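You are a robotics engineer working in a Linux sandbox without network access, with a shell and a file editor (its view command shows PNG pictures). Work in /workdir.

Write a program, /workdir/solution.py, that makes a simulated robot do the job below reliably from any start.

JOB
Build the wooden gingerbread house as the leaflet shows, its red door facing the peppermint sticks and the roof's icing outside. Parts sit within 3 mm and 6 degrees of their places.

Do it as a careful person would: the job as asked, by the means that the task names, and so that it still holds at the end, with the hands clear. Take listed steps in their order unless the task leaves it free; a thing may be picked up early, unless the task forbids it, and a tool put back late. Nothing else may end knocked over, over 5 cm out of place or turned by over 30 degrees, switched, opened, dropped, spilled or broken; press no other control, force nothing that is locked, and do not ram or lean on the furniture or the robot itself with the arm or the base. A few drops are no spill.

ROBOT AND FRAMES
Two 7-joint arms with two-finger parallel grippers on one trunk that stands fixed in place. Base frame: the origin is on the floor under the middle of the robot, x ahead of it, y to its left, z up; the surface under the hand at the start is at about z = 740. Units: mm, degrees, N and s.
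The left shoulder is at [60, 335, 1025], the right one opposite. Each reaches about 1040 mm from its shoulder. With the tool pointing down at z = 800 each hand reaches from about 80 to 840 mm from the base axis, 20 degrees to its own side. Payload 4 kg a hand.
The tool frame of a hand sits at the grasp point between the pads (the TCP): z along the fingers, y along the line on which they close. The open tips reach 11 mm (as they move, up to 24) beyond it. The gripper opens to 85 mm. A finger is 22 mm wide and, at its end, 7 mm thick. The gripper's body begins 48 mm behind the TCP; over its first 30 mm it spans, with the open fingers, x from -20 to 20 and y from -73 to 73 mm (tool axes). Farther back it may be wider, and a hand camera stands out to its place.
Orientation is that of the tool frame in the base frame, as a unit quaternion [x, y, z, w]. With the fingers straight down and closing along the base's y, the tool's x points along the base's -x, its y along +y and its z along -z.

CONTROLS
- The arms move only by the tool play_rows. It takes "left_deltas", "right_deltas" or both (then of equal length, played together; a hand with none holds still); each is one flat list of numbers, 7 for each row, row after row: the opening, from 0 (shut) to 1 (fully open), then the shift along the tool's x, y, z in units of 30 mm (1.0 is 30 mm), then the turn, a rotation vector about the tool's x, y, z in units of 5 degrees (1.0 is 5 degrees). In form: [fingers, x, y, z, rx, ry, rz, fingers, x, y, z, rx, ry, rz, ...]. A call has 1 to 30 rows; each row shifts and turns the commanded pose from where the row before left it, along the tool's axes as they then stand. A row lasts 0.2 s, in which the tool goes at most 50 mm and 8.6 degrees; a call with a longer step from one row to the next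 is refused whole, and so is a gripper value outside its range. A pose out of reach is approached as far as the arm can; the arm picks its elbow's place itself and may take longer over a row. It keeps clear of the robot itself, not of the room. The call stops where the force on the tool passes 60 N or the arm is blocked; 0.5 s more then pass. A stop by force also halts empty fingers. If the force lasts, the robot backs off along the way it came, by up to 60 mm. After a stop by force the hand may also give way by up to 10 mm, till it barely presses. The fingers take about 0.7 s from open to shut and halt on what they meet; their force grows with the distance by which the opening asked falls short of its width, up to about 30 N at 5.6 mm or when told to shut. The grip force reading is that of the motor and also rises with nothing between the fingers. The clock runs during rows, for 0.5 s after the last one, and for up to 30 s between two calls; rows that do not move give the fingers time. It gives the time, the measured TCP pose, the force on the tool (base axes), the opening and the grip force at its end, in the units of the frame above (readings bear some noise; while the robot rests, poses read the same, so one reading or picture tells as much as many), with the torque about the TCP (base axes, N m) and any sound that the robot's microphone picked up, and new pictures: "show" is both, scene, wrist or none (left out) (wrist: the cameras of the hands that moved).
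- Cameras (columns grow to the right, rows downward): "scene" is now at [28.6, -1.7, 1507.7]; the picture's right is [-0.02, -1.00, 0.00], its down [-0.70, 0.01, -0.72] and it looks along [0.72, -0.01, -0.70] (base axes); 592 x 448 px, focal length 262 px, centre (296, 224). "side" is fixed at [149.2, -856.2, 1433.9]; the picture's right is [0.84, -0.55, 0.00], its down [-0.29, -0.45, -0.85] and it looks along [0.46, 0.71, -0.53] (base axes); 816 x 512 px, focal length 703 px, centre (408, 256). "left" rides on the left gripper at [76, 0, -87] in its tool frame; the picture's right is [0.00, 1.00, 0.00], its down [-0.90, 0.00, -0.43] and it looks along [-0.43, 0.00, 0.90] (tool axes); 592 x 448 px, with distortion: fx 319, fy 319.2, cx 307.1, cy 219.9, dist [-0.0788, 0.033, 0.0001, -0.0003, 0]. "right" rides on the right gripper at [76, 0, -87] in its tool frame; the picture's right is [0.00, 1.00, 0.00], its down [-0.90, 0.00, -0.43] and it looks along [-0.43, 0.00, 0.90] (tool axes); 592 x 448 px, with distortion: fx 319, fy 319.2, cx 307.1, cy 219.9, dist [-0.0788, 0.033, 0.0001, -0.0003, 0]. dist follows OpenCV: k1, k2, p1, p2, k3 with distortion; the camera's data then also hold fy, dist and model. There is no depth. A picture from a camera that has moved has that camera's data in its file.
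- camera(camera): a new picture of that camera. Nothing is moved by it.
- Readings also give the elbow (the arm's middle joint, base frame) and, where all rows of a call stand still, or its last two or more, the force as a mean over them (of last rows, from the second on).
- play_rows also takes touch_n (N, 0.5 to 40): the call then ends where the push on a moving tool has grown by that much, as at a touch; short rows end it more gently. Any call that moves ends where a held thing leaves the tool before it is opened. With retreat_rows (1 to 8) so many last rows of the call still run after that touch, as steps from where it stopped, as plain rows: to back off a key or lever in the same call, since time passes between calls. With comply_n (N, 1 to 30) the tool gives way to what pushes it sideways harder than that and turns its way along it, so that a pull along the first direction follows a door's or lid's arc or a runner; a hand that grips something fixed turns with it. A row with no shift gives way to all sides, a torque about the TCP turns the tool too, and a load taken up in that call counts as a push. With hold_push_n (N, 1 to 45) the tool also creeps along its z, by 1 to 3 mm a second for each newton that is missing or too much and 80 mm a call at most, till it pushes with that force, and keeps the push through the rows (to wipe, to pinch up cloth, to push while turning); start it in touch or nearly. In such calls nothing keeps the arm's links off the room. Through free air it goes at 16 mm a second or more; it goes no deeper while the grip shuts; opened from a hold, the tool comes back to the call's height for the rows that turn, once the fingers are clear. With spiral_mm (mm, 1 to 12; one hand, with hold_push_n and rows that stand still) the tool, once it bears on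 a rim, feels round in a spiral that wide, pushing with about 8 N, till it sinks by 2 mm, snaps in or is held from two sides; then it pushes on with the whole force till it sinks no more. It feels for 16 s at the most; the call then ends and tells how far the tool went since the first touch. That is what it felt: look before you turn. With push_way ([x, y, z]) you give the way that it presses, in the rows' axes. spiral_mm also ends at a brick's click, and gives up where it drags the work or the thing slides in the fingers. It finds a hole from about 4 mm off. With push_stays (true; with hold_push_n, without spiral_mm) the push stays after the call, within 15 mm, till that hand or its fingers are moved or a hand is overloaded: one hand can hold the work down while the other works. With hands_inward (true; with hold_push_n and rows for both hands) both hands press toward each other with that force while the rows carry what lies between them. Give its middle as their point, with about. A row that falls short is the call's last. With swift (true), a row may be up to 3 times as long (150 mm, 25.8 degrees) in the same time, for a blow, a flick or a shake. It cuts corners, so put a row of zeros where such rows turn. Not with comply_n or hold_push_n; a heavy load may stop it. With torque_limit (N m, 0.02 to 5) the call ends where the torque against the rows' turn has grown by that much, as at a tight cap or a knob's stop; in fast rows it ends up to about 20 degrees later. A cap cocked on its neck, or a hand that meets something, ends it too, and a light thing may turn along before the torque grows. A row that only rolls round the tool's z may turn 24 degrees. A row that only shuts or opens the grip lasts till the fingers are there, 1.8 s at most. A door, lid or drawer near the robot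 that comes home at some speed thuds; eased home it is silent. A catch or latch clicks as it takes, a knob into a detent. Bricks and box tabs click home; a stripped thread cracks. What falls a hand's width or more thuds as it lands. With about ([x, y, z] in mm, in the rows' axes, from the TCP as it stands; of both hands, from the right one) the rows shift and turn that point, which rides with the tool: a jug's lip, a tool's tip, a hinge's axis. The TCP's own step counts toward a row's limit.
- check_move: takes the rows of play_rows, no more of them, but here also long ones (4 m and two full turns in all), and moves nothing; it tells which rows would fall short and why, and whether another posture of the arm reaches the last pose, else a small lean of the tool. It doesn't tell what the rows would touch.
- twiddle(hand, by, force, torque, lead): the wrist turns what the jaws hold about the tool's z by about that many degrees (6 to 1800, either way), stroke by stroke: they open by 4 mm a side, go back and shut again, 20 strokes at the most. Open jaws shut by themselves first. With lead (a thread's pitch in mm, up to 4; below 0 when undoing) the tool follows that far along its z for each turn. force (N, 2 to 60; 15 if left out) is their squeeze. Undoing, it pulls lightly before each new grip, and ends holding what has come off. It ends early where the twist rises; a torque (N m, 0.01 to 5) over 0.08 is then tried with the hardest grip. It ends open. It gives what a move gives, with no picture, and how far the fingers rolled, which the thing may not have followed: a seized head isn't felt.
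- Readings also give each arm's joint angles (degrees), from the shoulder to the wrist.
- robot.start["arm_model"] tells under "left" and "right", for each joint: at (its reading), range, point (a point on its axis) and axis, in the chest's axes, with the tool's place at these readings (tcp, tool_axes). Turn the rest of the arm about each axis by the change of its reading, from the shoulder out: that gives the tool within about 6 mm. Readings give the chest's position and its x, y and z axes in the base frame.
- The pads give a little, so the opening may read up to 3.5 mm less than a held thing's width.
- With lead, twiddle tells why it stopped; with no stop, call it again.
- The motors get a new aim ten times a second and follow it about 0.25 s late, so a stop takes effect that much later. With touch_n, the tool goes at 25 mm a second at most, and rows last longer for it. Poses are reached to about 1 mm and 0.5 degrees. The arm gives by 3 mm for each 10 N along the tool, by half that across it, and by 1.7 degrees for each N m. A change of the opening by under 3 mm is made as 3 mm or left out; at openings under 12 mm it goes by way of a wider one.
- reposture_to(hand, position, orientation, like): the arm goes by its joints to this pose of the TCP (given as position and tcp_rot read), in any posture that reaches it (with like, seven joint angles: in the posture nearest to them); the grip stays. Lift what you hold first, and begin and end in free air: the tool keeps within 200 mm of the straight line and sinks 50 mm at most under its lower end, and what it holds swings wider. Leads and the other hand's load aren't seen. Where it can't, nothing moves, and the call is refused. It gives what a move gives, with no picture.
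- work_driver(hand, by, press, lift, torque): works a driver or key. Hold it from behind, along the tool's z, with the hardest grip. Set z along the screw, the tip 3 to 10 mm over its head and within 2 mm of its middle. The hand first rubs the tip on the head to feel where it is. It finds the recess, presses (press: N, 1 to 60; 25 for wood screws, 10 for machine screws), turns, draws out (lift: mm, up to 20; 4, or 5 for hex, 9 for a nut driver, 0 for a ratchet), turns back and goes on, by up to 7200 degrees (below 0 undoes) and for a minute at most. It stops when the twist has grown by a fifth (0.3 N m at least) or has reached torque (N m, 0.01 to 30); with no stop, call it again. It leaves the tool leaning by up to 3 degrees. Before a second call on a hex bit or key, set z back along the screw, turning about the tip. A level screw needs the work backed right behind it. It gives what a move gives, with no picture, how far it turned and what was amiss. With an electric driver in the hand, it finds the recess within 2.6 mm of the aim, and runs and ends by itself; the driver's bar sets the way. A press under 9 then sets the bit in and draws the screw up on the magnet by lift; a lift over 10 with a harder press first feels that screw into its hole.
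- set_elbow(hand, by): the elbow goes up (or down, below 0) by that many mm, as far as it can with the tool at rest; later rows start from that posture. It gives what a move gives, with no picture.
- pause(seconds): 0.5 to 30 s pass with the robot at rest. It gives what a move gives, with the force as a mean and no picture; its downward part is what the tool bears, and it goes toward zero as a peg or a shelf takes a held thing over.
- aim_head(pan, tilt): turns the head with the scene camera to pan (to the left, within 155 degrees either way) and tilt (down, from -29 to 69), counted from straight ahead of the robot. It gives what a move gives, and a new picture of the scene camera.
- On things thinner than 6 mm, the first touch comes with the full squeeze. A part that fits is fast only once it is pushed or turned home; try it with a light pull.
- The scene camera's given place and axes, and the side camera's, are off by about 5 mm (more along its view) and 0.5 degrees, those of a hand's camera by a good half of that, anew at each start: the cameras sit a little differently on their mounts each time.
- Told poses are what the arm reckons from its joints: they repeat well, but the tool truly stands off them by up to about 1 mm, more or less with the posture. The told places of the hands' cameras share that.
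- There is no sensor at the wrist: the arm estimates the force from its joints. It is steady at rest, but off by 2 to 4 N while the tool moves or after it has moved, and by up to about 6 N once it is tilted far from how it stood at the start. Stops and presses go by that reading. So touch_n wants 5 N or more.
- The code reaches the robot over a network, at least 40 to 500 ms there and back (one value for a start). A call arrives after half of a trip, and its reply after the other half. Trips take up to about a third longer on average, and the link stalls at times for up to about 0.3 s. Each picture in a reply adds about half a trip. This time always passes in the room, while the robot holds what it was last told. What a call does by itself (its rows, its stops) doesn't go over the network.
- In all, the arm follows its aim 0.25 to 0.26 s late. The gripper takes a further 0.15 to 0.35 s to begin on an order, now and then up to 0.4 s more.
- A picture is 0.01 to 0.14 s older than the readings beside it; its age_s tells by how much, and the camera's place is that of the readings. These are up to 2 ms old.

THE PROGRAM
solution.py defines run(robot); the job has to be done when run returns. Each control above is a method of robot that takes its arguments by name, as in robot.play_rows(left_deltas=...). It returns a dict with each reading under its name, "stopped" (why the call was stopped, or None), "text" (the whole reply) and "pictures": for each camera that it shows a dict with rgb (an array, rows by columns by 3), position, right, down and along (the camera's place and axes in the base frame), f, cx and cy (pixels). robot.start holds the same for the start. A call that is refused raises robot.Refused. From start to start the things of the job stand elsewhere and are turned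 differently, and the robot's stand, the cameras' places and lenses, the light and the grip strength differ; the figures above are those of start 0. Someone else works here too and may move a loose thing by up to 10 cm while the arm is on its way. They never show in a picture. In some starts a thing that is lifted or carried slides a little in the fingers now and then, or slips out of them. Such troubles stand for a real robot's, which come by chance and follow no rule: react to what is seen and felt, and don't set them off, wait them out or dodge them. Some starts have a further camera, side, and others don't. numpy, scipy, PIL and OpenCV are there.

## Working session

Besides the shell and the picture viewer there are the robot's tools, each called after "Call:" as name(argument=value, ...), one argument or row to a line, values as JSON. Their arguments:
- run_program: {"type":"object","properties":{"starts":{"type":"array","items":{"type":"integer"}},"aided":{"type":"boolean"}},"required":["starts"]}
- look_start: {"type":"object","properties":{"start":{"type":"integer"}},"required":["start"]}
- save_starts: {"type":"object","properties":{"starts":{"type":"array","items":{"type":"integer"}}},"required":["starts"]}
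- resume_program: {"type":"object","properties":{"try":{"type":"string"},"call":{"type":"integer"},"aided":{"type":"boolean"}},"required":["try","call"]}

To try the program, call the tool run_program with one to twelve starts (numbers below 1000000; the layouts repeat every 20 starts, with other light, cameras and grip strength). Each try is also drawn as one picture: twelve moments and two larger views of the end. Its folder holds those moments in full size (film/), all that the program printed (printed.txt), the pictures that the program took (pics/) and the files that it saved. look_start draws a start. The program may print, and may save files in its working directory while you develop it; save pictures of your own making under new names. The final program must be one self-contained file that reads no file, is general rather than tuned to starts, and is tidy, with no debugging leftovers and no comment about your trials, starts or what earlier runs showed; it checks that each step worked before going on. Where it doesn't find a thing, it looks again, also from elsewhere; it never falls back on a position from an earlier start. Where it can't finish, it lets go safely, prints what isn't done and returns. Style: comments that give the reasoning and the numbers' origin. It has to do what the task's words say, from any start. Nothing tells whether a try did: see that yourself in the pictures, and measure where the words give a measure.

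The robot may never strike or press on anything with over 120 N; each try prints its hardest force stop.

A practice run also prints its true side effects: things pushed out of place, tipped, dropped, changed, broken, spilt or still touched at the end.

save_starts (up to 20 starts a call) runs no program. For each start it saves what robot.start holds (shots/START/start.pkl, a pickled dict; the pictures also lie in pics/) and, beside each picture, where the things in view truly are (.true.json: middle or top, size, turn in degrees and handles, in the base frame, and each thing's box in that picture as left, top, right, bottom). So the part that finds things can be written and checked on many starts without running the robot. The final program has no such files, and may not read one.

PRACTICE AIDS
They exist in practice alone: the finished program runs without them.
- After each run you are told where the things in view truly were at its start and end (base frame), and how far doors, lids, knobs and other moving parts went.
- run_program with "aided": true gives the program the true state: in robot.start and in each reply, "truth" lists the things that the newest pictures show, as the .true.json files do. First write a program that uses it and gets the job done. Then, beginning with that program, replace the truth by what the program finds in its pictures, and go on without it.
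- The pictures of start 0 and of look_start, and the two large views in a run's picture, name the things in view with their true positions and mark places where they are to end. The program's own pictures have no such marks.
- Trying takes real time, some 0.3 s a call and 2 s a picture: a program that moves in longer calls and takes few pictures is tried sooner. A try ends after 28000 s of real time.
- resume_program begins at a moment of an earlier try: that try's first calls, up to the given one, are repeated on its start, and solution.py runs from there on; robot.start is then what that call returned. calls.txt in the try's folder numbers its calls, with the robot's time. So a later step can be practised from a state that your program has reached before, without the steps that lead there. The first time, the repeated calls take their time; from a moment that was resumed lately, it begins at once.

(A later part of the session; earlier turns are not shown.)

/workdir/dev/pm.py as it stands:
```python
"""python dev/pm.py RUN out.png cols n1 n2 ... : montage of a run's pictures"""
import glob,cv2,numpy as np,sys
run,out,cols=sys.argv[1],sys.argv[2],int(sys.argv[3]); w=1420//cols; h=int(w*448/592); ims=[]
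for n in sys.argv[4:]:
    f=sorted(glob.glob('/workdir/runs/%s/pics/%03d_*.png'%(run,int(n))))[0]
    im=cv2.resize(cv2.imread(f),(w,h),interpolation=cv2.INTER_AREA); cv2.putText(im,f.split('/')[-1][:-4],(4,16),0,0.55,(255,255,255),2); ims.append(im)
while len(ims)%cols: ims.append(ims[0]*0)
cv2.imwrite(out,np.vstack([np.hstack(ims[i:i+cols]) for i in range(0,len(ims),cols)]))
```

```bash
cd /workdir && cat src/f_job.py
```

```text
# ---------------------------------------------------------------- the bench

GOOD_MATCH = 0.6    # share of edges found: 0.7 to 0.95 where a body is, under 0.4 where it isn't
ROOM = 22.0         # kept free around what is carried; it may have slid 18 mm down the fingers
# Kept free besides over other parts, which the lightest catch would topple. A plate can slide 10 mm farther before
# it leaves the fingers; a roof panel is held beside its middle, so it swings too, and a corner sinks 1.5 mm a degree.
SAG = dict(gable=10, wall=10, tree=10, roof=32)


def lifted(T, height):
    return shift(z=height) @ T


def strides(way, length):
    """Points along a straight way, from its start to its end, at most `length` apart."""
    return np.linspace(0, way, int(np.linalg.norm(way) / length) + 2)


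class Bench:
    """The two arms and the kit: getting about without touching anything, and keeping track of things."""

    def __init__(self, robot):
        self.robot = robot
        self.left, self.right = self.arms = [Arm(robot, name) for name in ('left', 'right')]
        self.kit = Kit(shift(500, 0, BASE_Z))
        self.random = np.random.default_rng(0)

    def other(self, arm):
        return self.right if arm is self.left else self.left

    def arm_for(self, point):
        """The arm on this point's side, at ease, once the other is out of its way."""
        arm = self.left if point[1] > self.kit.board.pose[1, 3] else self.right
        self.park(self.other(arm))
        if arm.is_wound_up:
            self.park(arm)
        return arm

    # ------------------------------------------------------------ getting about

    def gap(self, arm, tool, limit, opening, apart_from=()):
        """How near the hand would come to anything but its load, with the tool at this pose."""
        others = [b for b in (*self.kit.bodies, self.other(arm).hand) if b not in (arm.load, *apart_from)]
        limit = clearance(gripper(round(opening)), tool, others, limit)
        # The house stands only by its own weight, and the lightest brush would put it out of true.
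        house = [b for b in others if b.parent is self.kit.base]
        return clearance(knuckles(round(opening)), tool, house, limit + 6) - 6

    def open_above(self, arm, tool, room, opening):
        """Whether the hand has this much room at this pose, and on its way down to it."""
        return all(self.gap(arm, lifted(tool, height), room, opening) >= room for height in (0, 25, 50, 90, 140))

    def relief(self, sag=0):
        """A map of the heights that a hand has to stay above, in cells of 4 mm; gives its look-up and its top."""
        corner = self.kit.base.pose[:2, 3] - 800

        def cells(points):
            return tuple(np.clip((points[:, :2] - corner) / 4, 0, 399).astype(int).T)

        heights = np.full((400, 400), self.kit.base.pose[2, 3], np.float32)
        for part in self.kit.parts:
            if part.state not in ('held', 'lost'):
                points = apply(part.pose, np.vstack([part.shape.frame, part.shape.skin[0]]))
                np.maximum.at(heights, cells(points), points[:, 2] + sag)
        heights = cv2.dilate(heights, cv2.getStructuringElement(cv2.MORPH_ELLIPSE, (9, 9)))
        return lambda points: heights[cells(points)] + ROOM, heights.max() + ROOM

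    def step_clear(self, arm):
        """Steps aside if the hand or its load would come near something on its way up, such as a gable's hook."""
        others = [body for body in self.kit.bodies if body is not arm.load]

        def room(aside):
            ways = [aside / 2 + 5 * UP, *(aside + height * UP for height in range(10, 150, 10))]
            gap = min(self.gap(arm, pose(way) @ arm.at, 10, arm.width) for way in ways)
            if arm.load:
                gap = min(clearance(arm.load.shape, pose(way) @ arm.load.pose, others, gap) for way in ways)
            return gap

        if room(np.zeros(3)) < 5:
            asides = [vec(x, y, 0) for length in (15, 35, 60) for x, y in circle(0, 0, length, 8)]
            aside = max([np.zeros(3), *asides], key=lambda aside: room(aside) - np.linalg.norm(aside) / 20)
            arm.move(pose(aside + 10 * UP) @ arm.at, step=7)

    def routes(self, arm, goal):
        """Ways to the goal, the best first: straight up, across, and straight down.

        An empty hand crosses above everything. A part is carried as low as there is room, in a bow
        round what stands in the way, so that it has not far to fall if it slips.
        """
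        relief, top = self.relief(SAG.get(arm.load.kind, 0) if arm.load else 0)
        outline = gripper(round(max(arm.opening, arm.width))).frame
        if arm.load:
            outline = np.vstack([outline, apply(arm.load.local, arm.load.shape.frame)])
        line = arm.between(arm.at, goal, 25, 7.5) if arm.load else arm.between(arm.at, goal)
        across = np.cross(UP, goal[:3, 3] - arm.at[:3, 3])
        rated = []
        for bow in (0, 0.15, -0.15, 0.3, -0.3) if arm.load else (0,):
            poses = [pose(across * bow * np.sin(np.pi * s)) @ T for s, T in zip(np.linspace(0, 1, len(line)), line)]
            needs = vec(*(T[2, 3] + ((relief(p) if arm.load else top) - p[:, 2]).max()
                          for T in poses for p in [apply(T, outline)]))
            needs = np.max([needs, np.r_[arm.at[2, 3], needs[:-1]], np.r_[needs[1:], goal[2, 3]]], axis=0)
            heights = np.minimum(np.maximum.accumulate(needs), np.maximum.accumulate(needs[::-1])[::-1])
            # It stays over the board, well away from the table's edge and the leaflet.
            astray = max(abs(apply(inverse(self.kit.board.pose), T[:3, 3])[0]) for T in poses) - 125
            rated.append((-heights.mean() - 30 * abs(bow) - 3 * max(astray, 0),
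                          [lifted(T, height - T[2, 3]) for T, height in zip(poses, heights)] + [goal]))
        return ranked(rated)

    def try_travel(self, arm, goal, stay_high=False, then=(), at_ease=True):
        """Goes to the goal, or to above it, if the arm can get there and on through the poses `then`."""
        self.step_clear(arm)
        other = self.other(arm)
        obstacles = [body for body in (other.hand, other.load, self.kit.backdrop) if body]
        hand = gripper(round(max(arm.opening, arm.width)))
        least = min(12, clearance(hand, arm.at, obstacles, 13) - 1)
        for waypoints in self.routes(arm, goal):
            if (all(clearance(hand, T, obstacles, 12) >= least for T in arm.steps(waypoints, 50, 20))
                    and arm.can_follow(waypoints, then, at_ease)):
                # A part that slips from a slow hand doesn't roll far.
                arm.move(*waypoints[:-1] if stay_high else waypoints, step=22 if arm.load else 40)
                return True
        return False

    def travel(self, arm, goal, stay_high=False):
        """Like try_travel, but if need be it starts afresh from the easy posture, and at last puts up with strain."""
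        if not self.try_travel(arm, goal, stay_high):
            arm.is_wound_up = True
            self.park(arm)
            if not any(self.try_travel(arm, goal, stay_high, at_ease=at_ease) for at_ease in (True, False)):
                raise Trouble('the %s hand cannot get there' % arm.name)

    def park(self, arm):
        """Beside the base, higher than any part, where neither the other arm nor the head's view is hindered.

        Over many moves the joints drift from their easy posture; here they are brought back to it.
        """
        rest = self.kit.board.pose @ hand_pose((20, arm.side * 310, 260), arm.side * 90)
        with contextlib.suppress(Shortfall):
            if apart(arm.at, rest)[0] > 10:
                self.try_travel(arm, rest)
        if apart(arm.at, rest)[0] > 10:
            arm.is_wound_up = True
            with contextlib.suppress(Shortfall):
                arm.move(lifted(arm.at, max(0, rest[2, 3] + 40 - arm.at[2, 3])))
            if arm.at[2, 3] < self.relief()[1] + 20:
                arm.read(self.robot.set_elbow(hand=arm.name, by=60))
                raise Trouble('the %s hand cannot rise clear of the parts' % arm.name)
        if arm.is_wound_up:
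            with contextlib.suppress(self.robot.Refused):       # with a load it may find no way
                arm.reposture(rest)
        if apart(arm.at, rest)[0] > 10 and not self.try_travel(arm, rest, at_ease=False):
            raise Trouble('the %s hand cannot get out of the way' % arm.name)

    # ------------------------------------------------------------ looking

    def look(self, arm):
        view = arm.look()
        view.hands = [Body('hand', each.hand.shape, each.at) for each in self.arms]
        return view

    def look_from(self, arm, yaw, target, distances, part=None):
        """A view of the target from one side, as close and as low as there is room; None if there is none."""
        arm.opening = 85
        obstacles = [b for b in (*self.kit.bodies, self.other(arm).hand) if b is not part]
        for distance, lean in itertools.product(distances, (20, 0)):
            tool = hand_pose((0, 0, 0), yaw) @ turn(y=-lean)
            tool = pose(target - apply(tool @ Arm.CAMERA, (0, 0, distance))) @ tool
            sight = np.linspace(apply(tool, Arm.CAMERA[:3, 3]), target, 100)[:-8]
            if part and any(b.shape.gap(apply(inverse(b.pose), sight), 1) < 0 for b in obstacles):
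                continue
            if self.open_above(arm, tool, 25, 85) and self.try_travel(arm, tool):
                return self.look(arm)
        return None

    def look_round(self, arm, target, distances, part=None, count=3):
        """Views of the target from `count` sides, if there are so many; with a part, from sides that don't hide it."""
        yaws = [arm.side * yaw for yaw in (0, 90, 180, 270)]
        if arm.outward_yaw(arm.at) > 135:
            yaws[:3] = yaws[2::-1]
        views = (self.look_from(arm, yaw, target, distances, part) for yaw in yaws)
        views = list(itertools.islice(filter(None, views), count))
        if not views:
            arm.is_wound_up = True
            raise Trouble('the %s hand finds nowhere to look from' % arm.name)
        return views

    # ------------------------------------------------------------ finding the kit

    def lay_out(self, where):
        """Sets the model of the kit up round a base at this pose."""
        self.kit = Kit(where)
        for arm in self.arms:
            arm.backdrop = self.kit.backdrop

    def find_base(self, pictures):
        """Finds the base, to some 20 mm, in the first of these pictures that shows it."""
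        for picture in pictures.values():
            view, base = View(picture), Body('snow base', self.kit.base.shape, shift(500, 0, BASE_Z))
            view.hands = [arm.hand for arm in self.arms]
            sweep(view, base, [], 300, range(-40, 41, 20), 20)
            if sweep(view, base, [], 24, range(-15, 16, 3), 4) > 0.8:
                return self.lay_out(base.pose)
        raise Trouble('the snow base is not to be seen')

    def calibrate(self, arm, agreed=None):
        """Shows the empty base to the hand's camera from four sides, one of them aslant."""
        base, sightings = self.kit.base, []
        arm.opening = 50
        for yaw, lean, height in ((90, -30, 80), (180, 0, 100), (90, 0, 100), (0, 0, 100)):
            self.travel(arm, base.pose @ hand_pose((0, 0, height), arm.side * yaw, (arm.side * lean, 0)) @ shift(20))
            view = self.look(arm)
            level = base.pose
            fit = self.follow(base, view, tilt=0.5)
            sightings.append((view, base.pose, fit.information))
            # A ring on the base's white top gives the camera's colour cast.
            white_ring = apply(base.pose, np.insert(circle(0, 0, 65), 2, 0, 1))
            snow = np.median(view.sample(view.project(white_ring), view.raw), 0)
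            base.put(pose(base.pose[:3, 3], level[:3, :3]), None)
        if calibrate(arm, base, sightings) > 6:
            raise Trouble('the snow base was moved while the %s camera was looking at it' % arm.name)
        arm.white = 200 * snow / snow.mean()
        # The two arms' told poses differ by a few mm; the second is made to agree with the first.
        if agreed is not None and apart(agreed, base.pose)[0] < 6:
            arm.world = agreed @ inverse(base.pose)
            base.put(agreed, None)

    def follow(self, holder, view, tilt=0.01):
        """Corrects the pose of the base or a block, which stay level, from a hand's view; gives the fit.

        A pose that is off along one axis still explains the edges that run that way. So unless
        a fit is plainly right, the holder is also sought nearby and far off, and the best fit counts.
        """
        before, parts, rated = holder.pose, self.kit.on(holder), []
        # The white base is plain to see by itself, whatever has befallen the house; a block is told by its parts too.
        riders = [] if holder is self.kit.base else parts

        def fitted(riders):
            fit = Fit(holder, [view], self.kit.bodies, (4, 4, 3, tilt, tilt, 2), riders=riders, reaches=(12, 6, 3))
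            return fit if fit.count > 60 else None

        for sweeps in ([], [(24, range(-6, 7, 3), 4)], [(120, range(-30, 31, 10), 12), (16, range(-8, 9, 2), 4)]):
            holder.put(before, None)
            for span, turns, step in sweeps:
                sweep(view, holder, parts, span, turns, step)
            if fit := fitted(riders):
                if fit.match > 0.78:
                    return fit
                rated.append((fit.match, (fit, holder.pose)))
        for fit, T in ranked(rated)[:1]:
            holder.put(T, None)
            # A move takes more proof than a stay. Where a part has left its hole, the bare block still fits.
            if fit.match > (0.5 if apart(before, T)[0] < 3 else 0.68) or (fit := fitted([])) and fit.match > 0.7:
                return fit
        holder.put(before, None)
        raise Trouble('the %s is not where it was' % holder.name)

    def go_over(self, arm, holder, goal):
        """Travels to above goal() and looks, till the holder has stayed where it was expected."""
        for _ in range(4):
            self.travel(arm, goal(), stay_high=True)
            before, view = holder.pose, self.look(arm)
            try:
                self.follow(holder, view)
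                if apart(before, holder.pose)[0] < 10:
                    return view
            except Trouble:     # from higher up, all the ground over which it can have moved is in view
                arm.move(lifted(arm.at, max(0, holder.pose[2, 3] + 320 - arm.at[2, 3])))
                self.follow(holder, self.look(arm))
        raise Trouble('the %s keeps moving' % holder.name)

    # ------------------------------------------------------------ finding parts

    def pinpoint(self, part, views):
        """Corrects the pose of a part that is roughly known; gives whether the views show it."""
        before = part.pose
        fit = best_fit(part, views, self.kit.bodies, [before])
        if fit.match < 0.7 or part.state == 'loose':
            cells = apply(before, part.shape.middle) + np.mgrid[-40:41:4, -40:41:4, -40:41:4].reshape(3, -1).T
            fit = locate(part, views, self.kit.bodies, cells, [part.pose])
        # The fingers tell that a held part is there, and hide much of it.
        if fit.match > (0.3 if part.state == 'held' and part.off(before)[0] < 5 else 0.5) and fit.count > 30:
            return True
        part.put(before, part.parent)
        return False

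    def close_views(self, arm, part):
        return self.look_round(arm, part.middle, (180, 230, 290, 350), part)

    def look_closely(self, part, views):
        """Pinpoints a part that is loose, or may be."""
        part.put(part.pose, None)
        part.state = 'loose'
        part.is_pinpointed = self.pinpoint(part, views)
        if not part.is_pinpointed:
            part.state = 'lost'
        return part.is_pinpointed

    def find(self, part):
        """Searches for a part: round where it was last, then over the whole board and the table about it."""
        board = self.kit.board.pose
        last = np.r_[part.middle[:2], board[2, 3]]
        spots = [apply(board, (x, y, 0)) for x in (-40, 140) for y in (-480, -240, 0, 240, 480)]
        for spot in [last, *sorted(spots, key=lambda spot: np.linalg.norm(spot - last))]:
            arm = self.arm_for(spot)
            try:
                views = self.look_round(arm, spot, (340, 400))
            except Trouble:
                continue
            # The fall may have shifted the holder on which it landed.
            with contextlib.suppress(Trouble):
                self.follow(min(self.kit.holders, key=lambda holder: np.linalg.norm(holder.middle - spot)), views[0])
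            cells = spot + np.mgrid[-200:201:5, -200:201:5, -12:150:5].reshape(3, -1).T
            for _ in range(3):
                fit = locate(part, views, self.kit.bodies, cells)
                seen = part.middle
                resting = -13 < clearance(part.shape, part.pose, self.kit.bodies, 12) < 12
                is_likely = fit.match > 0.4 and fit.count > 30 and resting
                if is_likely and self.look_closely(part, self.close_views(self.arm_for(seen), part)):
                    return
                cells = cells[np.linalg.norm(cells - seen, axis=1) > part.shape.radius]
        raise Failure('the %s is nowhere on the table' % part.name)

    def seems_home(self, part, views):
        """Whether these views show a waiting or placed part in its hole, or too little of it to tell otherwise."""
        home = part.pose
        fit = Fit(part, views, self.kit.bodies, (1.5, 1.5, 1.5, 2, 2, 2), home @ pose(part.shape.middle))
        mm, degrees = part.off(home)
        part.put(home, part.parent)
        return fit.match > 0.55 and mm < 2.2 and degrees < 4 or fit.count < 12 * len(views)

    def verify(self, arm, part, views):
        """Whether a part is in its hole, by a close look if these views leave a doubt; if not, it is loose or lost."""
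        if self.seems_home(part, views) or self.seems_home(part, views := self.close_views(arm, part)):
            return True
        holder, local, state, home = part.parent, part.local, part.state, part.pose
        seen = self.look_closely(part, views)
        mm, degrees = part.off(home)
        if seen and (mm < 2.6 and degrees < 5.2 or state == 'waiting' and mm < 7 and degrees < 8):
            part.parent, part.local, part.state = holder, local, state
        return part.state == state
```

```bash
cd /workdir && cat src/g_job.py
```

```text
# ---------------------------------------------------------------- the job

class Job(Bench):
    """Building the house, and putting right what goes wrong on the way."""

    # ------------------------------------------------------------ picking

    def take(self, arm, part, grasp):
        """Comes along the tool's axis to the grasp and shuts the fingers on the part; backs off if that fails."""
        goal = part.pose @ grasp.pose
        arm.move(goal @ shift(z=-45))
        touched = arm.move(goal @ shift(z=-10), step=5, touch=10) or arm.move(goal, step=4, touch=10)
        short = pose_step(inverse(arm.at) @ goal)
        if not touched or short[2] < 1.5:
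            arm.grip(0)
            # The opening tells whether they hold it as planned; it reads up to 3.5 mm too little.
            if -3.5 < arm.width - grasp.width < 3:
                # The pads centre the part and square it up; along them it stays as it was.
                local = step_pose(short * (1, 0, 1, 0, 1, 0)) @ inverse(grasp.pose)
                part.parent, part.local, part.state = arm.hand, local, 'held'
                arm.load, arm.grasp = part, grasp
                return
            arm.grip(grasp.opening)
        arm.move(goal @ shift(z=-50), step=10)
        raise Trouble('the fingers did not get hold of the %s' % part.name)

    def pick(self, part):
        """Draws a part out of its block."""
        arm = self.arm_for(part.middle)
        grasp = placing_grasps(part, arm.side)[0]
        arm.opening = grasp.opening
        view = self.go_over(arm, part.block, lambda: part.pose @ grasp.pose @ shift(z=-50))
        if not self.seems_home(part, [view]):
            if not self.verify(arm, part, [view]):
                return
            arm.opening = grasp.opening
            self.go_over(arm, part.block, lambda: part.pose @ grasp.pose @ shift(z=-50))
        self.take(arm, part, grasp)
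        arm.move(lifted(arm.at, TAB + 8), step=7)

    def fitting_grasps(self, arm, part):
        """The grasps that a loose part's neighbours leave room for, each with a merit, the best first."""
        def room(tool, width):
            return self.gap(arm, part.pose @ tool, 2, width, [part])

        def lean(tool):
            return np.degrees(np.arccos(np.clip(-part.pose[2, :3] @ tool[:3, 2], -1, 1)))

        def deepened(tool, width):
            for deeper in (tool @ shift(z=depth) for depth in (12, 8, 5, 3.5, 2.5, 1.5)):
                if room(deeper, width) > 0.3 and (area := hold(part, deeper, width)) > 20:
                    return deeper, area
            return tool, 0

        # A placing grasp spares the hand-over. Any other is the better the more of the pads bears on the
        # part, the nearer it is to the part's middle, and the more the fingers have left to open.
        rated = [(2.5 - abs(arm.outward_yaw(part.pose @ grasp.pose) - 90) / 900, grasp)
                 for grasp in placing_grasps(part, arm.side)
                 if lean(grasp.pose) < 55 and room(grasp.pose, grasp.width) > 1]
        for tool, width in shallow_grasps(part):
            if lean(tool) < 62 and room(tool, width) > 0.3:
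                tool, area = deepened(tool, width)
                lever = np.linalg.norm(apply(tool, (0, 0, finger_tip(width))) - part.shape.middle)
                merit = min(area, 120) / 120 - lever / 200 + min(85 - width, 10) / 10
                rated += [(merit, Grasp(tool @ turn(z=roll), min(85, width + 18), width)) for roll in (0, 180) if area]
        return sorted(((merit - lean(grasp.pose) / 70, grasp) for merit, grasp in rated), key=lambda pair: -pair[0])

    def loose_grasps(self, arm, part):
        """The grasps with which a loose part can be got at and lifted, the most promising first."""
        others, rated = [body for body in self.kit.bodies if body is not part], []
        for merit, grasp in self.fitting_grasps(arm, part):
            # There are hundreds much alike, so only the best 30 of each width are looked into.
            if sum(other.width == grasp.width for _, other in rated) >= 30:
                continue
            tool = part.pose @ grasp.pose
            # The fingers come as wide as there is room for; their tips may all but graze the ground.
            for opening in (grasp.opening, min(grasp.opening, grasp.width + 11), min(grasp.opening, grasp.width + 6)):
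                spare = min(self.gap(arm, tool @ shift(z=-back), 5, opening, [part]) for back in (3, 12, 25, 50))
                if spare > 1.5 and clearance(gripper(round(opening)), tool, [part], 1) > 0.5:
                    break
            else:
                continue
            grasp = grasp._replace(opening=opening)
            snag = min(clearance(part.shape, pose(share * way_out(part, grasp)) @ part.pose, others, 0)
                       for share in (0.4, 0.7, 1))
            if snag > -5 and self.open_above(arm, tool @ shift(z=-50), 6, opening):
                # The more room there is, also for the other hand to take it over, the better.
                # After a trouble chance has a say, so that the same grasp isn't tried over and over.
                merit += spare / 8 + min(opening - grasp.width, 14) / 20 + snag / 5
                merit += room_to_take_over(part, grasp, -arm.side) / 10 - abs(arm.outward_yaw(tool) - 90) / 600
                rated.append((merit + self.random.normal(0, 0.1 * part.troubles), grasp))
        return ranked(rated)

    def fetch(self, part):
        """Picks up a loose part, by whatever grasp fits it as it lies."""
        arm = self.arm_for(part.middle)
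        part.is_pinpointed = False
        grasps = self.loose_grasps(arm, part)
        # Failing a useful grasp, any will do to lay it down where there is room; each third time it's dragged instead.
        makeshifts = grasps[:15] if part.troubles % 3 else []
        for grasp in itertools.chain(itertools.islice(useful(part, grasps, arm.side), 30), makeshifts):
            arm.opening = grasp.opening
            if self.try_travel(arm, part.pose @ grasp.pose @ shift(z=-50), then=[part.pose @ grasp.pose]):
                break
        else:
            return self.drag(arm, part)
        # From here the camera's errors weigh least; but a single view says little about depth.
        before, view = part.pose, self.look(arm)
        fit = Fit(part, [view], self.kit.bodies, (1.2, 1.2, 0.4, 0.3, 0.3, 0.6), pose(part.middle))
        if fit.count < 25 or fit.match < GOOD_MATCH:
            part.put(before, None)
            if fit.count >= 25 and fit.match < 0.3:
                raise Trouble('the %s no longer lies where it did' % part.name)
        self.take(arm, part, grasp)
        arm.move(pose(way_out(part, grasp)) @ arm.at, step=7)

    def poke(self, arm, part, point, normal, way):
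        """Brings the shut fingertips against a part at this point of a face, then moves them by `way`."""
        arm.opening = 0
        corners = [(x, y, finger_tip(0)) for x in (-11, 11) for y in (-6.5, 6.5)]
        leans = [(0, 0), *circle(0, 0, 25, 8), *circle(0, 0, 45, 12), *circle(0, 0, 60, 12)]
        for lean, yaw in itertools.product(leans, (90, 0, 180)):
            tool = hand_pose((0, 0, 0), arm.side * yaw, lean)
            tips = apply(tool, corners)
            tool = pose(point - tips[tips @ normal < (tips @ normal).min() + 1].mean(0)) @ tool
            start = pose(10 * normal) @ tool
            stroke_poses = (start @ shift(z=-25), start, *(pose(step) @ tool for step in strides(way, 10)))
            if (clearance(gripper(0), start, [part], 8) > 7.5 and self.open_above(arm, start @ shift(z=-50), 6, 0)
                    and all(self.gap(arm, T, 3, 0, [part]) > 2.5 for T in stroke_poses)
                    and self.try_travel(arm, start @ shift(z=-50), then=[start])):
                arm.move(start, step=10)
                if normal[2] > 0.5:
                    # From the touch, each mm deeper makes some 3 N, with which friction takes the part along.
                    # A free part follows at 8 N; one that has stayed behind may be wedged and gets up to 20.
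                    arm.move(pose(-4 * normal) @ tool, step=2, touch=5)
                    pressing = pose(-np.clip(1.5 + part.troubles, 2.5, 7) * normal) @ arm.at
                    arm.move(pressing, pose(way) @ pressing, step=3, touch=35)
                else:
                    arm.move(tool, pose(way) @ tool, step=3, touch=10)
                arm.move(pose(12 * normal) @ arm.at, pose(12 * normal) @ arm.at @ shift(z=-50), step=10)
                return True
        return False

    def drag_ways(self, arm, part):
        """Free level ways for a loose part: first those at whose end a grasp fits, then those toward more room."""
        lying, others = part.pose, [body for body in self.kit.bodies if body is not part]
        standing = [body for body in others if isinstance(body, Part)]
        points = apply(lying, part.shape.skin[0][:400]) + 2 * UP

        def overlap(way):
            return sum((body.shape.heights(apply(inverse(body.pose), points + way)) < -1).mean() for body in others)

        def presses(way):
            """Whether it would push on another part; after each trouble it may brush one a little more."""
            gaps = [clearance(part.shape, pose(step) @ lying, standing, 2) for step in strides(way, 4)]
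            return min(gaps) < gaps[0] - 0.5 * part.troubles - 0.2

        def merit(way):
            off_board = max(0, abs(apply(inverse(self.kit.board.pose), part.middle + way)[0]) - 110)
            room = clearance(part.shape, pose(way) @ lying, standing, 40) - off_board
            return room / 12 - np.linalg.norm(way) / 150 + self.random.normal(0, 0.2 + 0.1 * part.troubles)

        ways = [self.kit.base.pose[:3, :2] @ way for length in (30, 60, 90, 120) for way in circle(0, 0, length, 12)]
        ways = ranked([(merit(way), way) for way in ways
                       if max(map(overlap, strides(way, 8))) < overlap(0) + 0.02 and not presses(way)])
        for way in ways[:16]:
            part.put(pose(way) @ lying, None)
            fits = any(useful(part, self.loose_grasps(arm, part), arm.side))
            part.put(lying, None)
            if fits:
                yield way
        yield from ways[:8]

    def drag(self, arm, part):
        """No grasp fits the part where it lies, so it is pushed by an edge, or else drawn by its top."""
        points, normals = apply(part.pose, part.shape.skin[0]), part.shape.skin[1] @ part.pose[:3, :3].T
        for way in self.drag_ways(arm, part):
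            # The nearer the finger is to the line through the part's middle, the less the part turns.
            order = np.argsort(np.linalg.norm(np.cross(points - part.middle, unit(way)), axis=1))
            pushing = order[normals[order] @ unit(way) < -0.7]
            # A drawing finger slips ahead a little, so the top has to go on for 10 mm before it.
            goes_on = part.shape.heights(apply(inverse(part.pose), points + 10 * unit(way) - 3 * UP)) < 0
            drawing = order[(goes_on & (normals[:, 2] > 0.6))[order]]
            if any(self.poke(arm, part, points[k], normals[k], way) for k in (*pushing[:12:2], *drawing[:120:15])):
                part.put(pose(0.9 * way) @ part.pose, None)
                raise Trouble('the %s had to be moved clear' % part.name)
        raise Trouble('no finger gets at the %s' % part.name)

    # ------------------------------------------------------------ from hand to hand

    def meetings(self, giver, grasp):
        """Poses of the held part at which the other hand can take it: the hands lean alike, each to its own side."""
        part = giver.load
        first, second = inverse(part.local), grasp.pose
        inward = unit(first[:3, 2] - second[:3, 2])
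        down = first[:3, 2] + second[:3, 2] - 0.05 * first[:3, 0]
        down = unit(down - inward * (down @ inward))
        level = pose(rotation=[giver.side * np.cross(inward, down), -giver.side * inward, -down])
        level = level @ pose(-part.shape.middle)
        others, hand = [body for body in self.kit.bodies if body is not part], gripper(round(grasp.opening))
        shapes = ((part.shape, np.eye(4)), (giver.hand.shape, first), (hand, second), (hand, second @ shift(z=-90)))

        def free(T):
            return all(clearance(shape, lifted(T, height) @ local, others, 25) >= 25
                       for height in (0, 45, 90) for shape, local in shapes)

        # The part is held as low as may be, and over the board, in case it falls.
        swings = [(0, 0, 0), (0, -20, 0), (0, 0, 25), (0, 0, -25), (20, 0, 0), (-20, 0, 0)]
        for swing in np.roll(swings, part.earlier_troubles - part.troubles, 0):     # after a trouble, another one first
            spots = (self.kit.board.pose @ shift(x, y, z) @ turn(*swing) @ level for z in range(70, 330, 20)
                     for y in (0, giver.side * 130, -giver.side * 130) for x in (-60, 30, 90))
            yield from itertools.islice(filter(free, spots), 8)

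    def hand_over(self, giver):
        """Passes the part to the other hand, which takes it for placing, or else so that it can pass it back."""
        part, taker = giver.load, self.other(giver)
        held = giver.grasp._replace(pose=inverse(part.local))
        grasps = takeovers(part, held, taker.side)[:3] or stopgaps(part, held, giver.side)
        if not grasps:
            self.set_down(giver)
            raise Trouble('the %s had to be laid down another way round' % part.name)

        def meet(T, grasp):
            approach = T @ grasp.pose @ shift(z=-90)
            return (taker.can_follow(self.routes(taker, approach)[0], [T @ grasp.pose])
                    and self.try_travel(giver, T @ inverse(part.local))
                    and self.try_travel(taker, part.pose @ grasp.pose @ shift(z=-90)))

        for grasp in grasps:
            taker.opening = grasp.opening
            if any(meet(T, grasp) for T in self.meetings(giver, grasp)):
                break
        else:
            giver.is_wound_up = True
            raise Trouble('the hands cannot meet to pass the %s' % part.name)

        planned = part.pose @ grasp.pose

        def check_room():
            # The meeting place has 25 mm to spare round both hands, and no more.
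            is_far = max(apart(planned, part.pose @ grasp.pose)) > 20
            if is_far or room_between(held._replace(pose=inverse(part.local)), grasp) < 2:
                raise Trouble('the %s has moved in the fingers' % part.name)

        try:
            views = [self.look(giver), self.look(taker)]
            if not self.pinpoint(part, views):
                raise Trouble('the %s is not seen in the fingers' % part.name)
            # It may have been found in another of its like turns.
            grasp = min((grasp._replace(pose=turn(z=yaw) @ grasp.pose) for yaw in part.turns),
                        key=lambda like: apart(part.pose @ like.pose, taker.at)[1])
            check_room()
< truncated lines 255-302 >
...doubt = 0.25 if part.kind == 'gumdrop' else doubt       # it is too round to show a turn
            fit = Fit(part, [view], self.kit.bodies, (2 if aside else 0.3, 0.3, 2, 0.3, doubt, 0.3), frame)
            needs_proof = bool(slide or swing) or doubt > 1 and abs(fit.step[4]) < 1.6
            # A plate's long edges fit at any slide; only its few cross edges pin that down, so they count extra.
            pinned = min(fit.information[2, 2], 20) / 100
            rated.append((fit.match + pinned - 0.08 * needs_proof, part.pose if fit.match > 0.5 else held))
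        seen = ranked(rated)[0]
        part.put(seen, arm.hand)
        before = self.kit.base.pose
        self.follow(self.kit.base, view)
        if apart(before, self.kit.base.pose)[0] > 8:
            raise Trouble('the snow base has been moved')
        return held[2, 3] - seen[2, 3]

    def choose_place(self, arm, part):
        """Of the part's like poses on the base, the one that leaves the opened hand most room."""
        def cost(place):
            tool = self.kit.base.pose @ place @ inverse(part.local)
            yaw = arm.outward_yaw(tool)
            return abs(yaw - 80) / 100 + (yaw < -25) * 20 - self.gap(arm, tool, 8, arm.grasp.opening, [self.kit.base])
        return min((part.place @ turn(z=yaw) for yaw in part.turns), key=cost)

    def let_go(self, arm, place, opening):
        part, arm.load = arm.load, None
        part.parent, part.local, part.state = self.kit.base, place, 'placed'
        arm.grip(opening)

    def insert(self, arm, part):
        """Sets a part's tab, peg or tenon into its hole."""
        base, place = self.kit.base, self.choose_place(arm, part)
        depth = 27 if part.kind == 'chimney' else TAB

        def tool(height, aside=(0, 0), yaw=0.0):
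            return base.pose @ shift(*aside, height) @ place @ turn(z=yaw) @ inverse(part.local)

        # A wall has only 1 mm to spare on each side between the gables, so it comes down askew, and so far
        # inward that its end can't catch on a gable's edge as it is squared. The ornaments come from farther
        # out, where they need not rise over the roof's overhang: a round one that falls from up there rolls far.
        askew = 30 * arm.side * (part.kind == 'wall')
        outward = unit(place[:2, 3] - (HOUSE_X, 0))
        away = outward * dict(wall=-16, stick=26, tree=26, gumdrop=12).get(part.kind, 0)
        self.go_over(arm, base, lambda: tool(depth + ROOM, away, askew))
        arm.move(tool(arm.at[2, 3] - tool(0)[2, 3], away, askew), tool(depth + ROOM, away, askew), step=20)
        arm.move(tool(depth + ROOM, away), tool(depth + ROOM), step=10, swing=5)
        slid = self.look_at_load(arm)

        def feel(aside):
            """Lowers the part till it touches; gives how far above home it is if it never slid."""
            if not arm.move(tool(arm.at[2, 3] - tool(0)[2, 3], aside), tool(depth + 4, aside), step=4, touch=8):
                arm.move(tool(depth + 2, aside), tool(-4 - max(slid, 0), aside), step=3, touch=8)
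            return arm.at[2, 3] - tool(0)[2, 3] + slid

        # Chamfers lead it in from 1.2 mm off, so the tries lie 1.8 mm apart. If it has slid down the fingers,
        # home feels like the rim; a touch beside the hole, with its whole foot so that it doesn't tilt, tells which.
        beside = (4, 0) if part.kind == 'chimney' else outward * dict(gable=7, wall=-7).get(part.kind, 12)
        tries = [(0, 0), (0, 0), beside, (0, 0), *circle(0, 0, 1.8, 6), *circle(0, 0, 3.4, 10), (0, 0)]
        touches, is_found = [], False
        while tries:
            aside = tries.pop(0)
            height = feel(aside)
            touches.append((height, aside))
            rim = max(depth - 1, *(touch[0] for touch in touches))
            if height < rim - 7.5:
                break
            deep = [touch[1] for touch in touches if touch[0] < rim - 7.5]
            if len(touches) == 1 and height < max(TAB - 3, slid + 3):
                tries.pop(0)                # it is likely home, so the second try is spared
            elif deep and not is_found:     # back to the hole, but not for ever: each push on the rim shifts the part
                tries, is_found = [np.mean(deep, axis=0), *deep[:2], *circle(*np.mean(deep, axis=0), 1.2, 4)], True
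            arm.move(lifted(arm.at, depth + 4), step=7)
        else:
            # Its hold was misjudged; passing it from hand to hand measures that anew.
            arm.grasp = arm.grasp._replace(for_placing=False)
            arm.move(tool(depth + ROOM), tool(depth + ROOM, away), tool(depth + ROOM, away, askew), step=7, swing=5)
            raise Trouble('the %s does not go into its hole' % part.name)
        self.let_go(arm, place, arm.grasp.opening)
        arm.move(arm.at @ shift(z=-50), step=15)

    def lay_roof(self, arm, part):
        """Stands a panel in the hooks and lowers it on one finger, since the other would be trapped under it."""
        base, side = self.kit.base, np.sign(part.place[1, 3])

        def tool(height):
            # 1 mm up the slope, from where it slides into the hooks by itself.
            return base.pose @ roof_place(side, 75) @ shift(0.6, 0, height + 0.8) @ inverse(part.local)

        clear = ROOM + SAG['roof']
        self.go_over(arm, base, lambda: tool(clear))
        arm.move(tool(clear), step=20)
        slid = self.look_at_load(arm)
        arm.move(tool(35), step=10, swing=3)
        if not arm.move(tool(20), tool(10), step=4, touch=6):
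            arm.move(tool(6), tool(-6 - max(slid, 0)), step=2, touch=5)
        # The hooks' tips are 6 mm above their corners.
        if arm.at[2, 3] - tool(0)[2, 3] > 4:
            arm.grasp = arm.grasp._replace(for_placing=part.troubles % 3 < 2)
            arm.move(tool(clear), step=7)
            raise Trouble('the %s does not go down into the hooks' % part.name)
        standing = base.pose @ roof_place(side, 75)
        grip = inverse(standing) @ arm.at
        self.let_go(arm, part.place, 24)
        # The upper edge rests on the inner pad, ever nearer its tip. The second panel falls the last
        # 7 degrees, as the finger would otherwise press on the first.
        arc = [(68, 21), (60, 13), (53, 9), (47, 6), (42, 6), (40, 6)]
        if sum(other.kind == 'roof' for other in self.kit.on(base)) > 1:
            arc = arc[:4]
        waypoints = []
        for slope, overlap in arc:
            edge = apply(inverse(roof_place(side, 75)) @ roof_place(side, slope), (PLATE / 2, 0, ROOF_LENGTH - TAB))
            position = (edge[0] - 24 / 2, grip[1, 3], edge[2] + finger_tip(24) - overlap)
            waypoints.append(standing @ pose(position, grip[:3, :3]))
        arm.move(*waypoints, step=4)
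        arm.move(arm.at @ shift(z=-11), step=3)
        arm.move(lifted(arm.at, 50), step=15)

    def straighten(self, part):
        """A gable has 6 degrees of play in its slot and stays leaning once it is past 4; a finger pushes it back."""
        home, part.is_pinpointed = self.kit.base.pose @ part.place, False
        normal = home[:3, 0] * np.sign(home[:3, 0] @ part.pose[:3, 2])
        # A roof panel drags the other gable along, so under one the two are left to share the lean.
        is_roofed = any(p.kind == 'roof' and p.off(self.kit.base.pose @ p.place)[0] < 20 for p in self.kit.parts)
        arm = self.arm_for(part.middle + (0, 50 * (-1) ** part.troubles, 0))
        # Under the roof only its lower half and its hooks can be got at.
        for y, z in ((0, 100), (48 * arm.side, 45), (0, 60), (74 * arm.side, 65), (0, 15)):
            upright = apply(home, (0, y, z)) + normal * PLATE / 2
            leaning = normal * (normal @ (apply(part.pose, (0, y, z)) - apply(home, (0, y, z))) + 1)
            if self.poke(arm, part, upright + leaning, normal, -leaning * (0.6 if is_roofed else 1)):
                part.parent, part.local, part.state = self.kit.base, part.place, 'placed'
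                if self.verify(arm, part, [self.look(arm)]):
                    return
                break
        raise Trouble('the %s still leans' % part.name)

    # ------------------------------------------------------------ the whole

    def prepare(self, attempt):
        """Finds the kit and calibrates the hands' cameras on it; later attempts look with the head turned."""
        self.clear_hands()
        reply = self.robot.aim_head(pan=(0, 20, -20)[attempt % 3], tilt=52) if attempt else self.robot.start
        self.find_base(reply['pictures'])
        for arm in self.arms:
            self.park(arm)
        self.calibrate(self.right)
        self.lay_out(self.kit.base.pose)
        self.park(self.right)
        self.calibrate(self.left, self.kit.base.pose)

    def inspect(self):
        """Looks the house over from three sides; what isn't in its place afterwards counts as loose or lost."""
        base = self.kit.base
        arm = self.left if self.left.at[1, 3] - base.middle[1] < base.middle[1] - self.right.at[1, 3] else self.right
        self.park(self.other(arm))
        if arm.is_wound_up:
            self.park(arm)
        views = self.look_round(arm, apply(base.pose, (0, 0, 40)), (260, 320, 380))
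        self.follow(base, views[0])
        # Under the roof a wall can neither be seen well nor get out of its slot.
        roofed = sum(part.kind == 'roof' for part in self.kit.on(base)) == 2
        return all(self.verify(arm, part, views) for part in self.kit.on(base) if not (roofed and part.kind == 'wall'))

    def advance(self, part):
        """Takes the part one step toward its place."""
        if part.state != 'held':
            part.earlier_troubles = part.troubles
        if part.state == 'waiting':
            self.pick(part)
        elif part.state == 'lost':
            self.find(part)
        elif part.state == 'loose':
            mm, degrees = part.off(self.kit.base.pose @ part.place)
            if not part.is_pinpointed:
                self.look_closely(part, self.close_views(self.arm_for(part.middle), part))
            elif part.kind == 'gable' and mm < 8 and degrees < 8:
                self.straighten(part)
            else:
                self.fetch(part)
        else:
            arm = self.left if self.left.load is part else self.right
            self.park(self.other(arm))
            if part.troubles > part.earlier_troubles + 3:
                return self.set_down(arm)
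            if arm.is_wound_up and (part.troubles > part.earlier_troubles or arm.joints[5] < 0):
                self.park(arm)
            if not arm.grasp.for_placing:
                return self.hand_over(arm)
            (self.lay_roof if part.kind == 'roof' else self.insert)(arm, part)
            if not self.verify(arm, part, [self.look(arm)]):
                raise Trouble('the %s does not sit in its place' % part.name)

    def build(self):
        """Works through the leaflet's steps. The house is inspected before the roof goes on,
        before the chimney and at the end; also after each trouble, and once a loose part has been fetched."""
        for attempt in range(6):
            try:
                self.prepare(attempt)
                break
            except (Trouble, self.robot.Refused) as trouble:
                print('%s; looking again' % trouble)
        else:
            raise Failure('the kit was not found')
        inspected, is_suspect = None, False     # how many parts were still to do when the house was last found sound
        for _ in range(250):                    # two steps a part, and plenty to spare for troubles
            to_do = [part for part in self.kit.parts if part.state != 'placed']
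            part = next((arm.load for arm in self.arms if arm.load), to_do[0] if to_do else None)
            state = part.state if part else 'waiting'
            is_stage = not part or state == 'waiting' and part.name in ('right roof panel', 'chimney')
            is_due = is_stage and inspected != len(to_do) or is_suspect and state in ('waiting', 'loose')
            try:
                if is_due and self.kit.on(self.kit.base):
                    is_suspect = not self.inspect()
                    inspected = None if is_suspect else len(to_do)
                elif part:
                    self.advance(part)
                    is_suspect |= state == 'loose' and part.state == 'held'
                else:
                    return
            except (Trouble, self.robot.Refused) as trouble:
                print('%s; trying again' % trouble)
                part, is_suspect = part or self.kit.parts[-1], True
                part.troubles += 1
                if part.troubles > 16:
                    raise Failure('the %s gave trouble too often' % part.name) from trouble
        raise Failure('the parts do not stay in their places')

    def set_down(self, arm):
        """Lowers what the hand holds onto its side's block, or where that is crowded onto the table, and lets go."""
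        part = arm.load
        standing = [body for body in self.kit.parts if body.state in ('waiting', 'placed', 'loose')]
        spots = [apply(self.kit.board.pose, (x, arm.side * y, 40)) for y in (280, 440) for x in (0, -70, 70)]
        spot = max(spots, key=lambda spot: clearance(part.shape, pose(spot - part.middle) @ part.pose, standing, 45))
        # The hand goes upright if it can. However it leans, the wrist (55 mm in radius) stays above the block.
        for tool in (hand_pose(spot, arm.side * 90), hand_pose(spot, arm.yaw_and_lean(arm.at)[0]), arm.at):
            with contextlib.suppress(Shortfall):
                if self.try_travel(arm, pose(spot - apply(tool @ part.local, part.shape.middle)) @ tool, True):
                    break
        lowest = min(*apply(part.pose, part.shape.corners)[:, 2], arm.linkage(arm.joints)[0][5, 2] - 100)
        arm.move(lifted(arm.at, self.kit.table.pose[2, 3] - lowest), step=5, touch=6)
        arm.move(lifted(arm.at, 3))     # else the opening fingers might drag what they touch
        arm.load, part.state = None, 'loose'
        part.put(part.pose, None)
        arm.grip(arm.grasp.opening)
        arm.move(arm.at @ shift(z=-50), step=15)

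    def clear_hands(self):
        """Leaves both hands empty and out of the way. Till the kit is found they stay where they started."""
        for arm in sorted((arm for arm in self.arms if arm.backdrop), key=lambda arm: bool(arm.load)):
            with contextlib.suppress(Trouble, self.robot.Refused):
                if arm.load:
                    self.set_down(arm)
                self.park(arm)


def run(robot):
    job = Job(robot)
    try:
        job.build()
        print('The house is built.')
    except Exception as error:      # whatever has ended the job, the hands must still let go and leave
        missing = ', '.join(part.name for part in job.kit.parts if part.state != 'placed')
        print('Not finished: %s. Not done: %s.' % (error, missing or 'the last inspection'))
    job.clear_hands()
```

```bash
cd /workdir && sed -n 250,305p src/g_job.py; cat dev/mid4.py; cat dev/dbg.py | head -80; cat dev/mk.sh; ls runs/065_start237 runs/065_start237/pics | head -60
```

```text
                raise Trouble('the %s is not seen in the fingers' % part.name)
            # It may have been found in another of its like turns.
            grasp = min((grasp._replace(pose=turn(z=yaw) @ grasp.pose) for yaw in part.turns),
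                        key=lambda like: apart(part.pose @ like.pose, taker.at)[1])
            check_room()
            taker.move(part.pose @ grasp.pose @ shift(z=-45))
            views.append(self.look(taker))
            Fit(part, views, self.kit.bodies, (1, 1, 1, 1, 1, 1), part.pose @ pose(part.shape.middle))
            # The giver's views tell how the part is turned; where it is for the taker, the taker's own tell better.
            Fit(part, views[1:], self.kit.bodies, (1, 1, 0.5, 0.1, 0.1, 0.1), part.pose @ grasp.pose @ shift(z=15))
            check_room()
            self.take(taker, part, grasp)
        except Trouble:
            taker.move(taker.at @ shift(z=-60))
            raise
        giver.load = None
        giver.grip(held.opening)
        giver.move(giver.at @ shift(z=-25), step=6)
        giver.move(giver.at @ shift(z=-50))
        self.measure_hold(taker, [self.look(giver), self.look(taker)])
        self.park(giver)

    def measure_hold(self, arm, views):
        """How the part sits in the fingers. It lies flat between the pads, so the views only have to tell the rest."""
        part, before = arm.load, arm.load.pose
        round_part = 1.5 if part.is_round else 0.2
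        fit = Fit(part, views, self.kit.bodies, (0.6, 0.1, 1, round_part / 3, 1.5, round_part), arm.at @ shift(z=15))
        if fit.match < 0.5:
            part.put(before, arm.hand)

    # ------------------------------------------------------------ placing

    def look_at_load(self, arm):
        """Looks at the base and at how the part sits in the fingers; gives how far it has slid down.

        From the hand's camera a slide looks much like a shift sideways, and a turn of a degree
        is within the view's error; so the part counts as unmoved unless a move fits clearly better.
        """
        part, view = arm.load, self.look(arm)
        held, rated = part.pose, []
        across = arm.at[:3, 1]
        down = unit(np.cross(np.cross(across, -UP), across))        # the steepest way along the pads
        frame = pose(apply(arm.at, (0, 0, 12)), np.c_[np.cross(across, down), across, down])
        # Each guess: how far it has moved aside, slid and swung, and how much that swing is in doubt.
        guesses = [(0, 0, 0, 0.25), (0, 0, 0, 1.5), *((0, slide, 0, 1) for slide in (4, 8, 12, 16))]
        if part.kind == 'gable':        # it is held so deep that it can slide to the ground, which drags it aside
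            guesses += [(aside, ROOM - 1, 0, 1) for aside in range(-21, 22, 7)]
        if part.kind == 'roof':         # it is held beside its middle, which its weight swings under the fingers
            way = -np.sign((part.middle - frame[:3, 3]) @ frame[:3, 0])
            guesses += [(0, slide, way * swing, 1.5) for slide in range(0, 21, 5) for swing in range(4, 25, 4)]
        for aside, slide, swing, doubt in guesses:
            part.put(frame @ shift(aside, 0, slide) @ turn(y=swing) @ inverse(frame) @ held, arm.hand)
            doubt = 0.25 if part.kind == 'gumdrop' else doubt       # it is too round to show a turn
            fit = Fit(part, [view], self.kit.bodies, (2 if aside else 0.3, 0.3, 2, 0.3, doubt, 0.3), frame)
            needs_proof = bool(slide or swing) or doubt > 1 and abs(fit.step[4]) < 1.6
            # A plate's long edges fit at any slide; only its few cross edges pin that down, so they count extra.

# ======== dev only
exec(open('/workdir/dev/mid3.py').read().split('def _prepare')[0])
def run(robot):
    s = Job(robot)
    QUIET[0] += 1
    _restore(s, '062_start220', (499, 0, 774), (13, 18, 23, 28), (36, 41, 46, 51))
    QUIET[0] -= 1
    for p in s.kit.parts[:7]: p.parent, p.local, p.state = s.kit.base, p.place, 'placed'
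    p, arm = s.kit.parts[7], s.right
    g = placing_grasps(p, -1)[0]
    p.parent, p.local, p.state = arm.hand, inverse(g.pose), 'held'
    arm.load, arm.grasp, arm.opening = p, g, 0
    s.look(arm); log('HELD', truth_of(p))
    try:
        s.insert(arm, p)
    except Trouble as e:
        print(e)
    s.look(arm); log('HELD', truth_of(p))

# ======== dev only: logging
import sys, traceback
LOG = open('log.txt', 'w')
CTX = dict(truth=None, t=0, n=0)
def log(*a):
    print('[%d %.0f]' % (CTX['n'], CTX['t']), *a, file=LOG); LOG.flush()
_dump = Rec._dump
def _dump2(s, x):
    _dump(s, x); n, kw, r = x
    if n != 'start': CTX['n'] += 1
    if isinstance(r, dict):
        CTX['t'] = r.get('time_s', CTX['t'])
        if r.get('truth') and r.get('pictures'): CTX['truth'] = r['truth']
        if r.get('stopped') and "row's line" not in r['stopped']: log('STOPPED', r['stopped'])
        snd = [l for l in r.get('text', '').split('\n') if 'sound' in l or 'heard' in l]
        if snd: log('SOUND', snd)
        if n == 'check_move' and 'would fall short' in r['text']: log('CHECK', r['text'][:300].replace('\n', ' | '))
Rec._dump = _dump2
def truth_of(b):
    key = {'wall': 'side wall', 'roof': 'roof', 'stick': 'stick', 'tree': 'tree'}.get(getattr(b, 'kind', ''), 'slotted' if 'block' in b.name else b.name)
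    c = [t for t in CTX['truth'] or [] if key in t['name']]
    if not c: return ''
    t = min(c, key=lambda t: np.linalg.norm(t['centre'] - b.middle))
    return 'truth-model %s yaw %s tilt %s' % (t['centre'] - b.middle, t['yaw'], t['tilt'])
_fit = Fit.__init__
QUIET = [0]
def _fit2(s, body, *a, **k):
    _fit(s, body, *a, **k)
    if not QUIET[0]: log('   fit', body.name, 'match %.2f n %d' % (s.match, s.count), s.step, truth_of(body))
Fit.__init__ = _fit2
_move = Arm.move
def _move2(s, *w, **k):
    r = _move(s, *w, **k)
    log('   move', s.name, k.get('touch') or '', 'TOUCH' if r else '', 'at', s.at[:3, 3], 'err', s.at[:3, 3] - w[-1][:3, 3], '%.2f' % apart(s.at, w[-1])[1], 'w', s.width, 'q', s.joints.round().astype(int))
    return r
Arm.move = _move2
def _wrap(name):
    f = getattr(Job, name)
    def g(s, *a, **k):
        log(name, *[x.name for x in a if hasattr(x, 'name')])
        t = time.process_time()
        try:
            r = f(s, *a, **k)
        except (Trouble, s.robot.Refused) as e:
            log('TROUBLE in', name, e); raise
        if isinstance(r, (bool, np.bool_, float)): log('  ->', name, r)
        if time.process_time() - t > 8: log('  cpu', name, '%.0f' % (time.process_time() - t))
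        return r
    setattr(Job, name, g)
for _n in ('calibrate', 'pick', 'insert', 'lay_roof', 'look_at_load', 'take', 'fetch', 'poke', 'drag', 'hand_over', 'measure_hold', 'straighten',
           'inspect', 'find', 'look_closely', 'verify', 'set_down', 'loose_grasps'): _wrap(_n)
_cal = calibrate
def calibrate(arm, base, s):
    r = _cal(arm, base, s); log('MOUNT', arm.name, pose_step(arm.mount), 'base', pose_step(base.pose), 'worst %.1f' % r, arm.white); return r
_best = best_fit
def best_fit(part, *a):
    QUIET[0] += 1
    try: f = _best(part, *a)
    finally: QUIET[0] -= 1
    log('   best', part.name, 'match %.2f n %d' % (f.match, f.count), 'at', part.middle, 'tilt %.0f' % np.degrees(np.arccos(np.clip(part.pose[2, 2], -1, 1))), truth_of(part))
    return f
_take = Job.take
def _take2(s, arm, part, grasp):
    y, l = arm.yaw_and_lean(part.pose @ grasp.pose)
    log('   GRASP', 'w %.0f/%.0f tip %s yaw %.0f lean %s' % (grasp.width, grasp.opening, apply(grasp.pose, (0, 0, finger_tip(grasp.width))).round(), y, l.round()), 'placing' * grasp.for_placing)
    return _take(s, arm, part, grasp)
Job.take = _take2
_job_init = Job.__init__
def _job_init2(s, robot):
    _job_init(s, Rec(robot))
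Job.__init__ = _job_init2
_run = run
def run(robot):
    try:
        _run(robot)
    except Exception as e:
        log('CRASH', traceback.format_exc()); print('CRASH', repr(e)[:200])
    finally:
        print('time %.0f calls %d' % (CTX['t'], CTX['n']))
#!/bin/bash
# usage: mk.sh file...  -> solution.py from the library and these files
cd /workdir; cat src/[a-y]_*.py "$@" > solution.py; python -m py_compile solution.py && wc -l solution.py
runs/065_start237:
calls.txt
film
film.png
pics
printed.txt
solution.py

runs/065_start237/pics:
000_left.json
000_left.png
000_right.json
000_right.png
000_scene.json
000_scene.png
000_side.json
000_side.png
013_right.json
013_right.png
018_right.json
018_right.png
023_right.json
023_right.png
028_right.json
028_right.png
036_left.json
036_left.png
041_left.json
041_left.png
046_left.json
046_left.png
051_left.json
051_left.png
056_left.json
056_left.png
067_left.json
067_left.png
072_left.json
072_left.png
079_left.json
079_left.png
084_left.json
084_left.png
095_left.json
095_left.png
099_left.json
099_left.png
107_left.json
107_left.png
111_left.json
111_left.png
122_left.json
122_left.png
131_left.json
131_left.png
136_left.json
136_left.png
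158_left.json
158_left.png
162_left.json
```

```bash
cd /workdir && python dev/pm.py 065_start237 v/m.png 3 111 122 131 136 158 162; ls runs/065_start237/pics | grep png | sed -n 15,45p
```

```text
072_left.png
079_left.png
084_left.png
095_left.png
099_left.png
107_left.png
111_left.png
122_left.png
131_left.png
136_left.png
158_left.png
162_left.png
166_left.png
171_left.png
175_left.png
179_left.png
184_left.png
189_left.png
193_left.png
198_left.png
202_left.png
206_left.png
211_left.png
215_left.png
220_left.png
224_left.png
228_left.png
233_left.png
237_left.png
245_left.png
249_left.png
```

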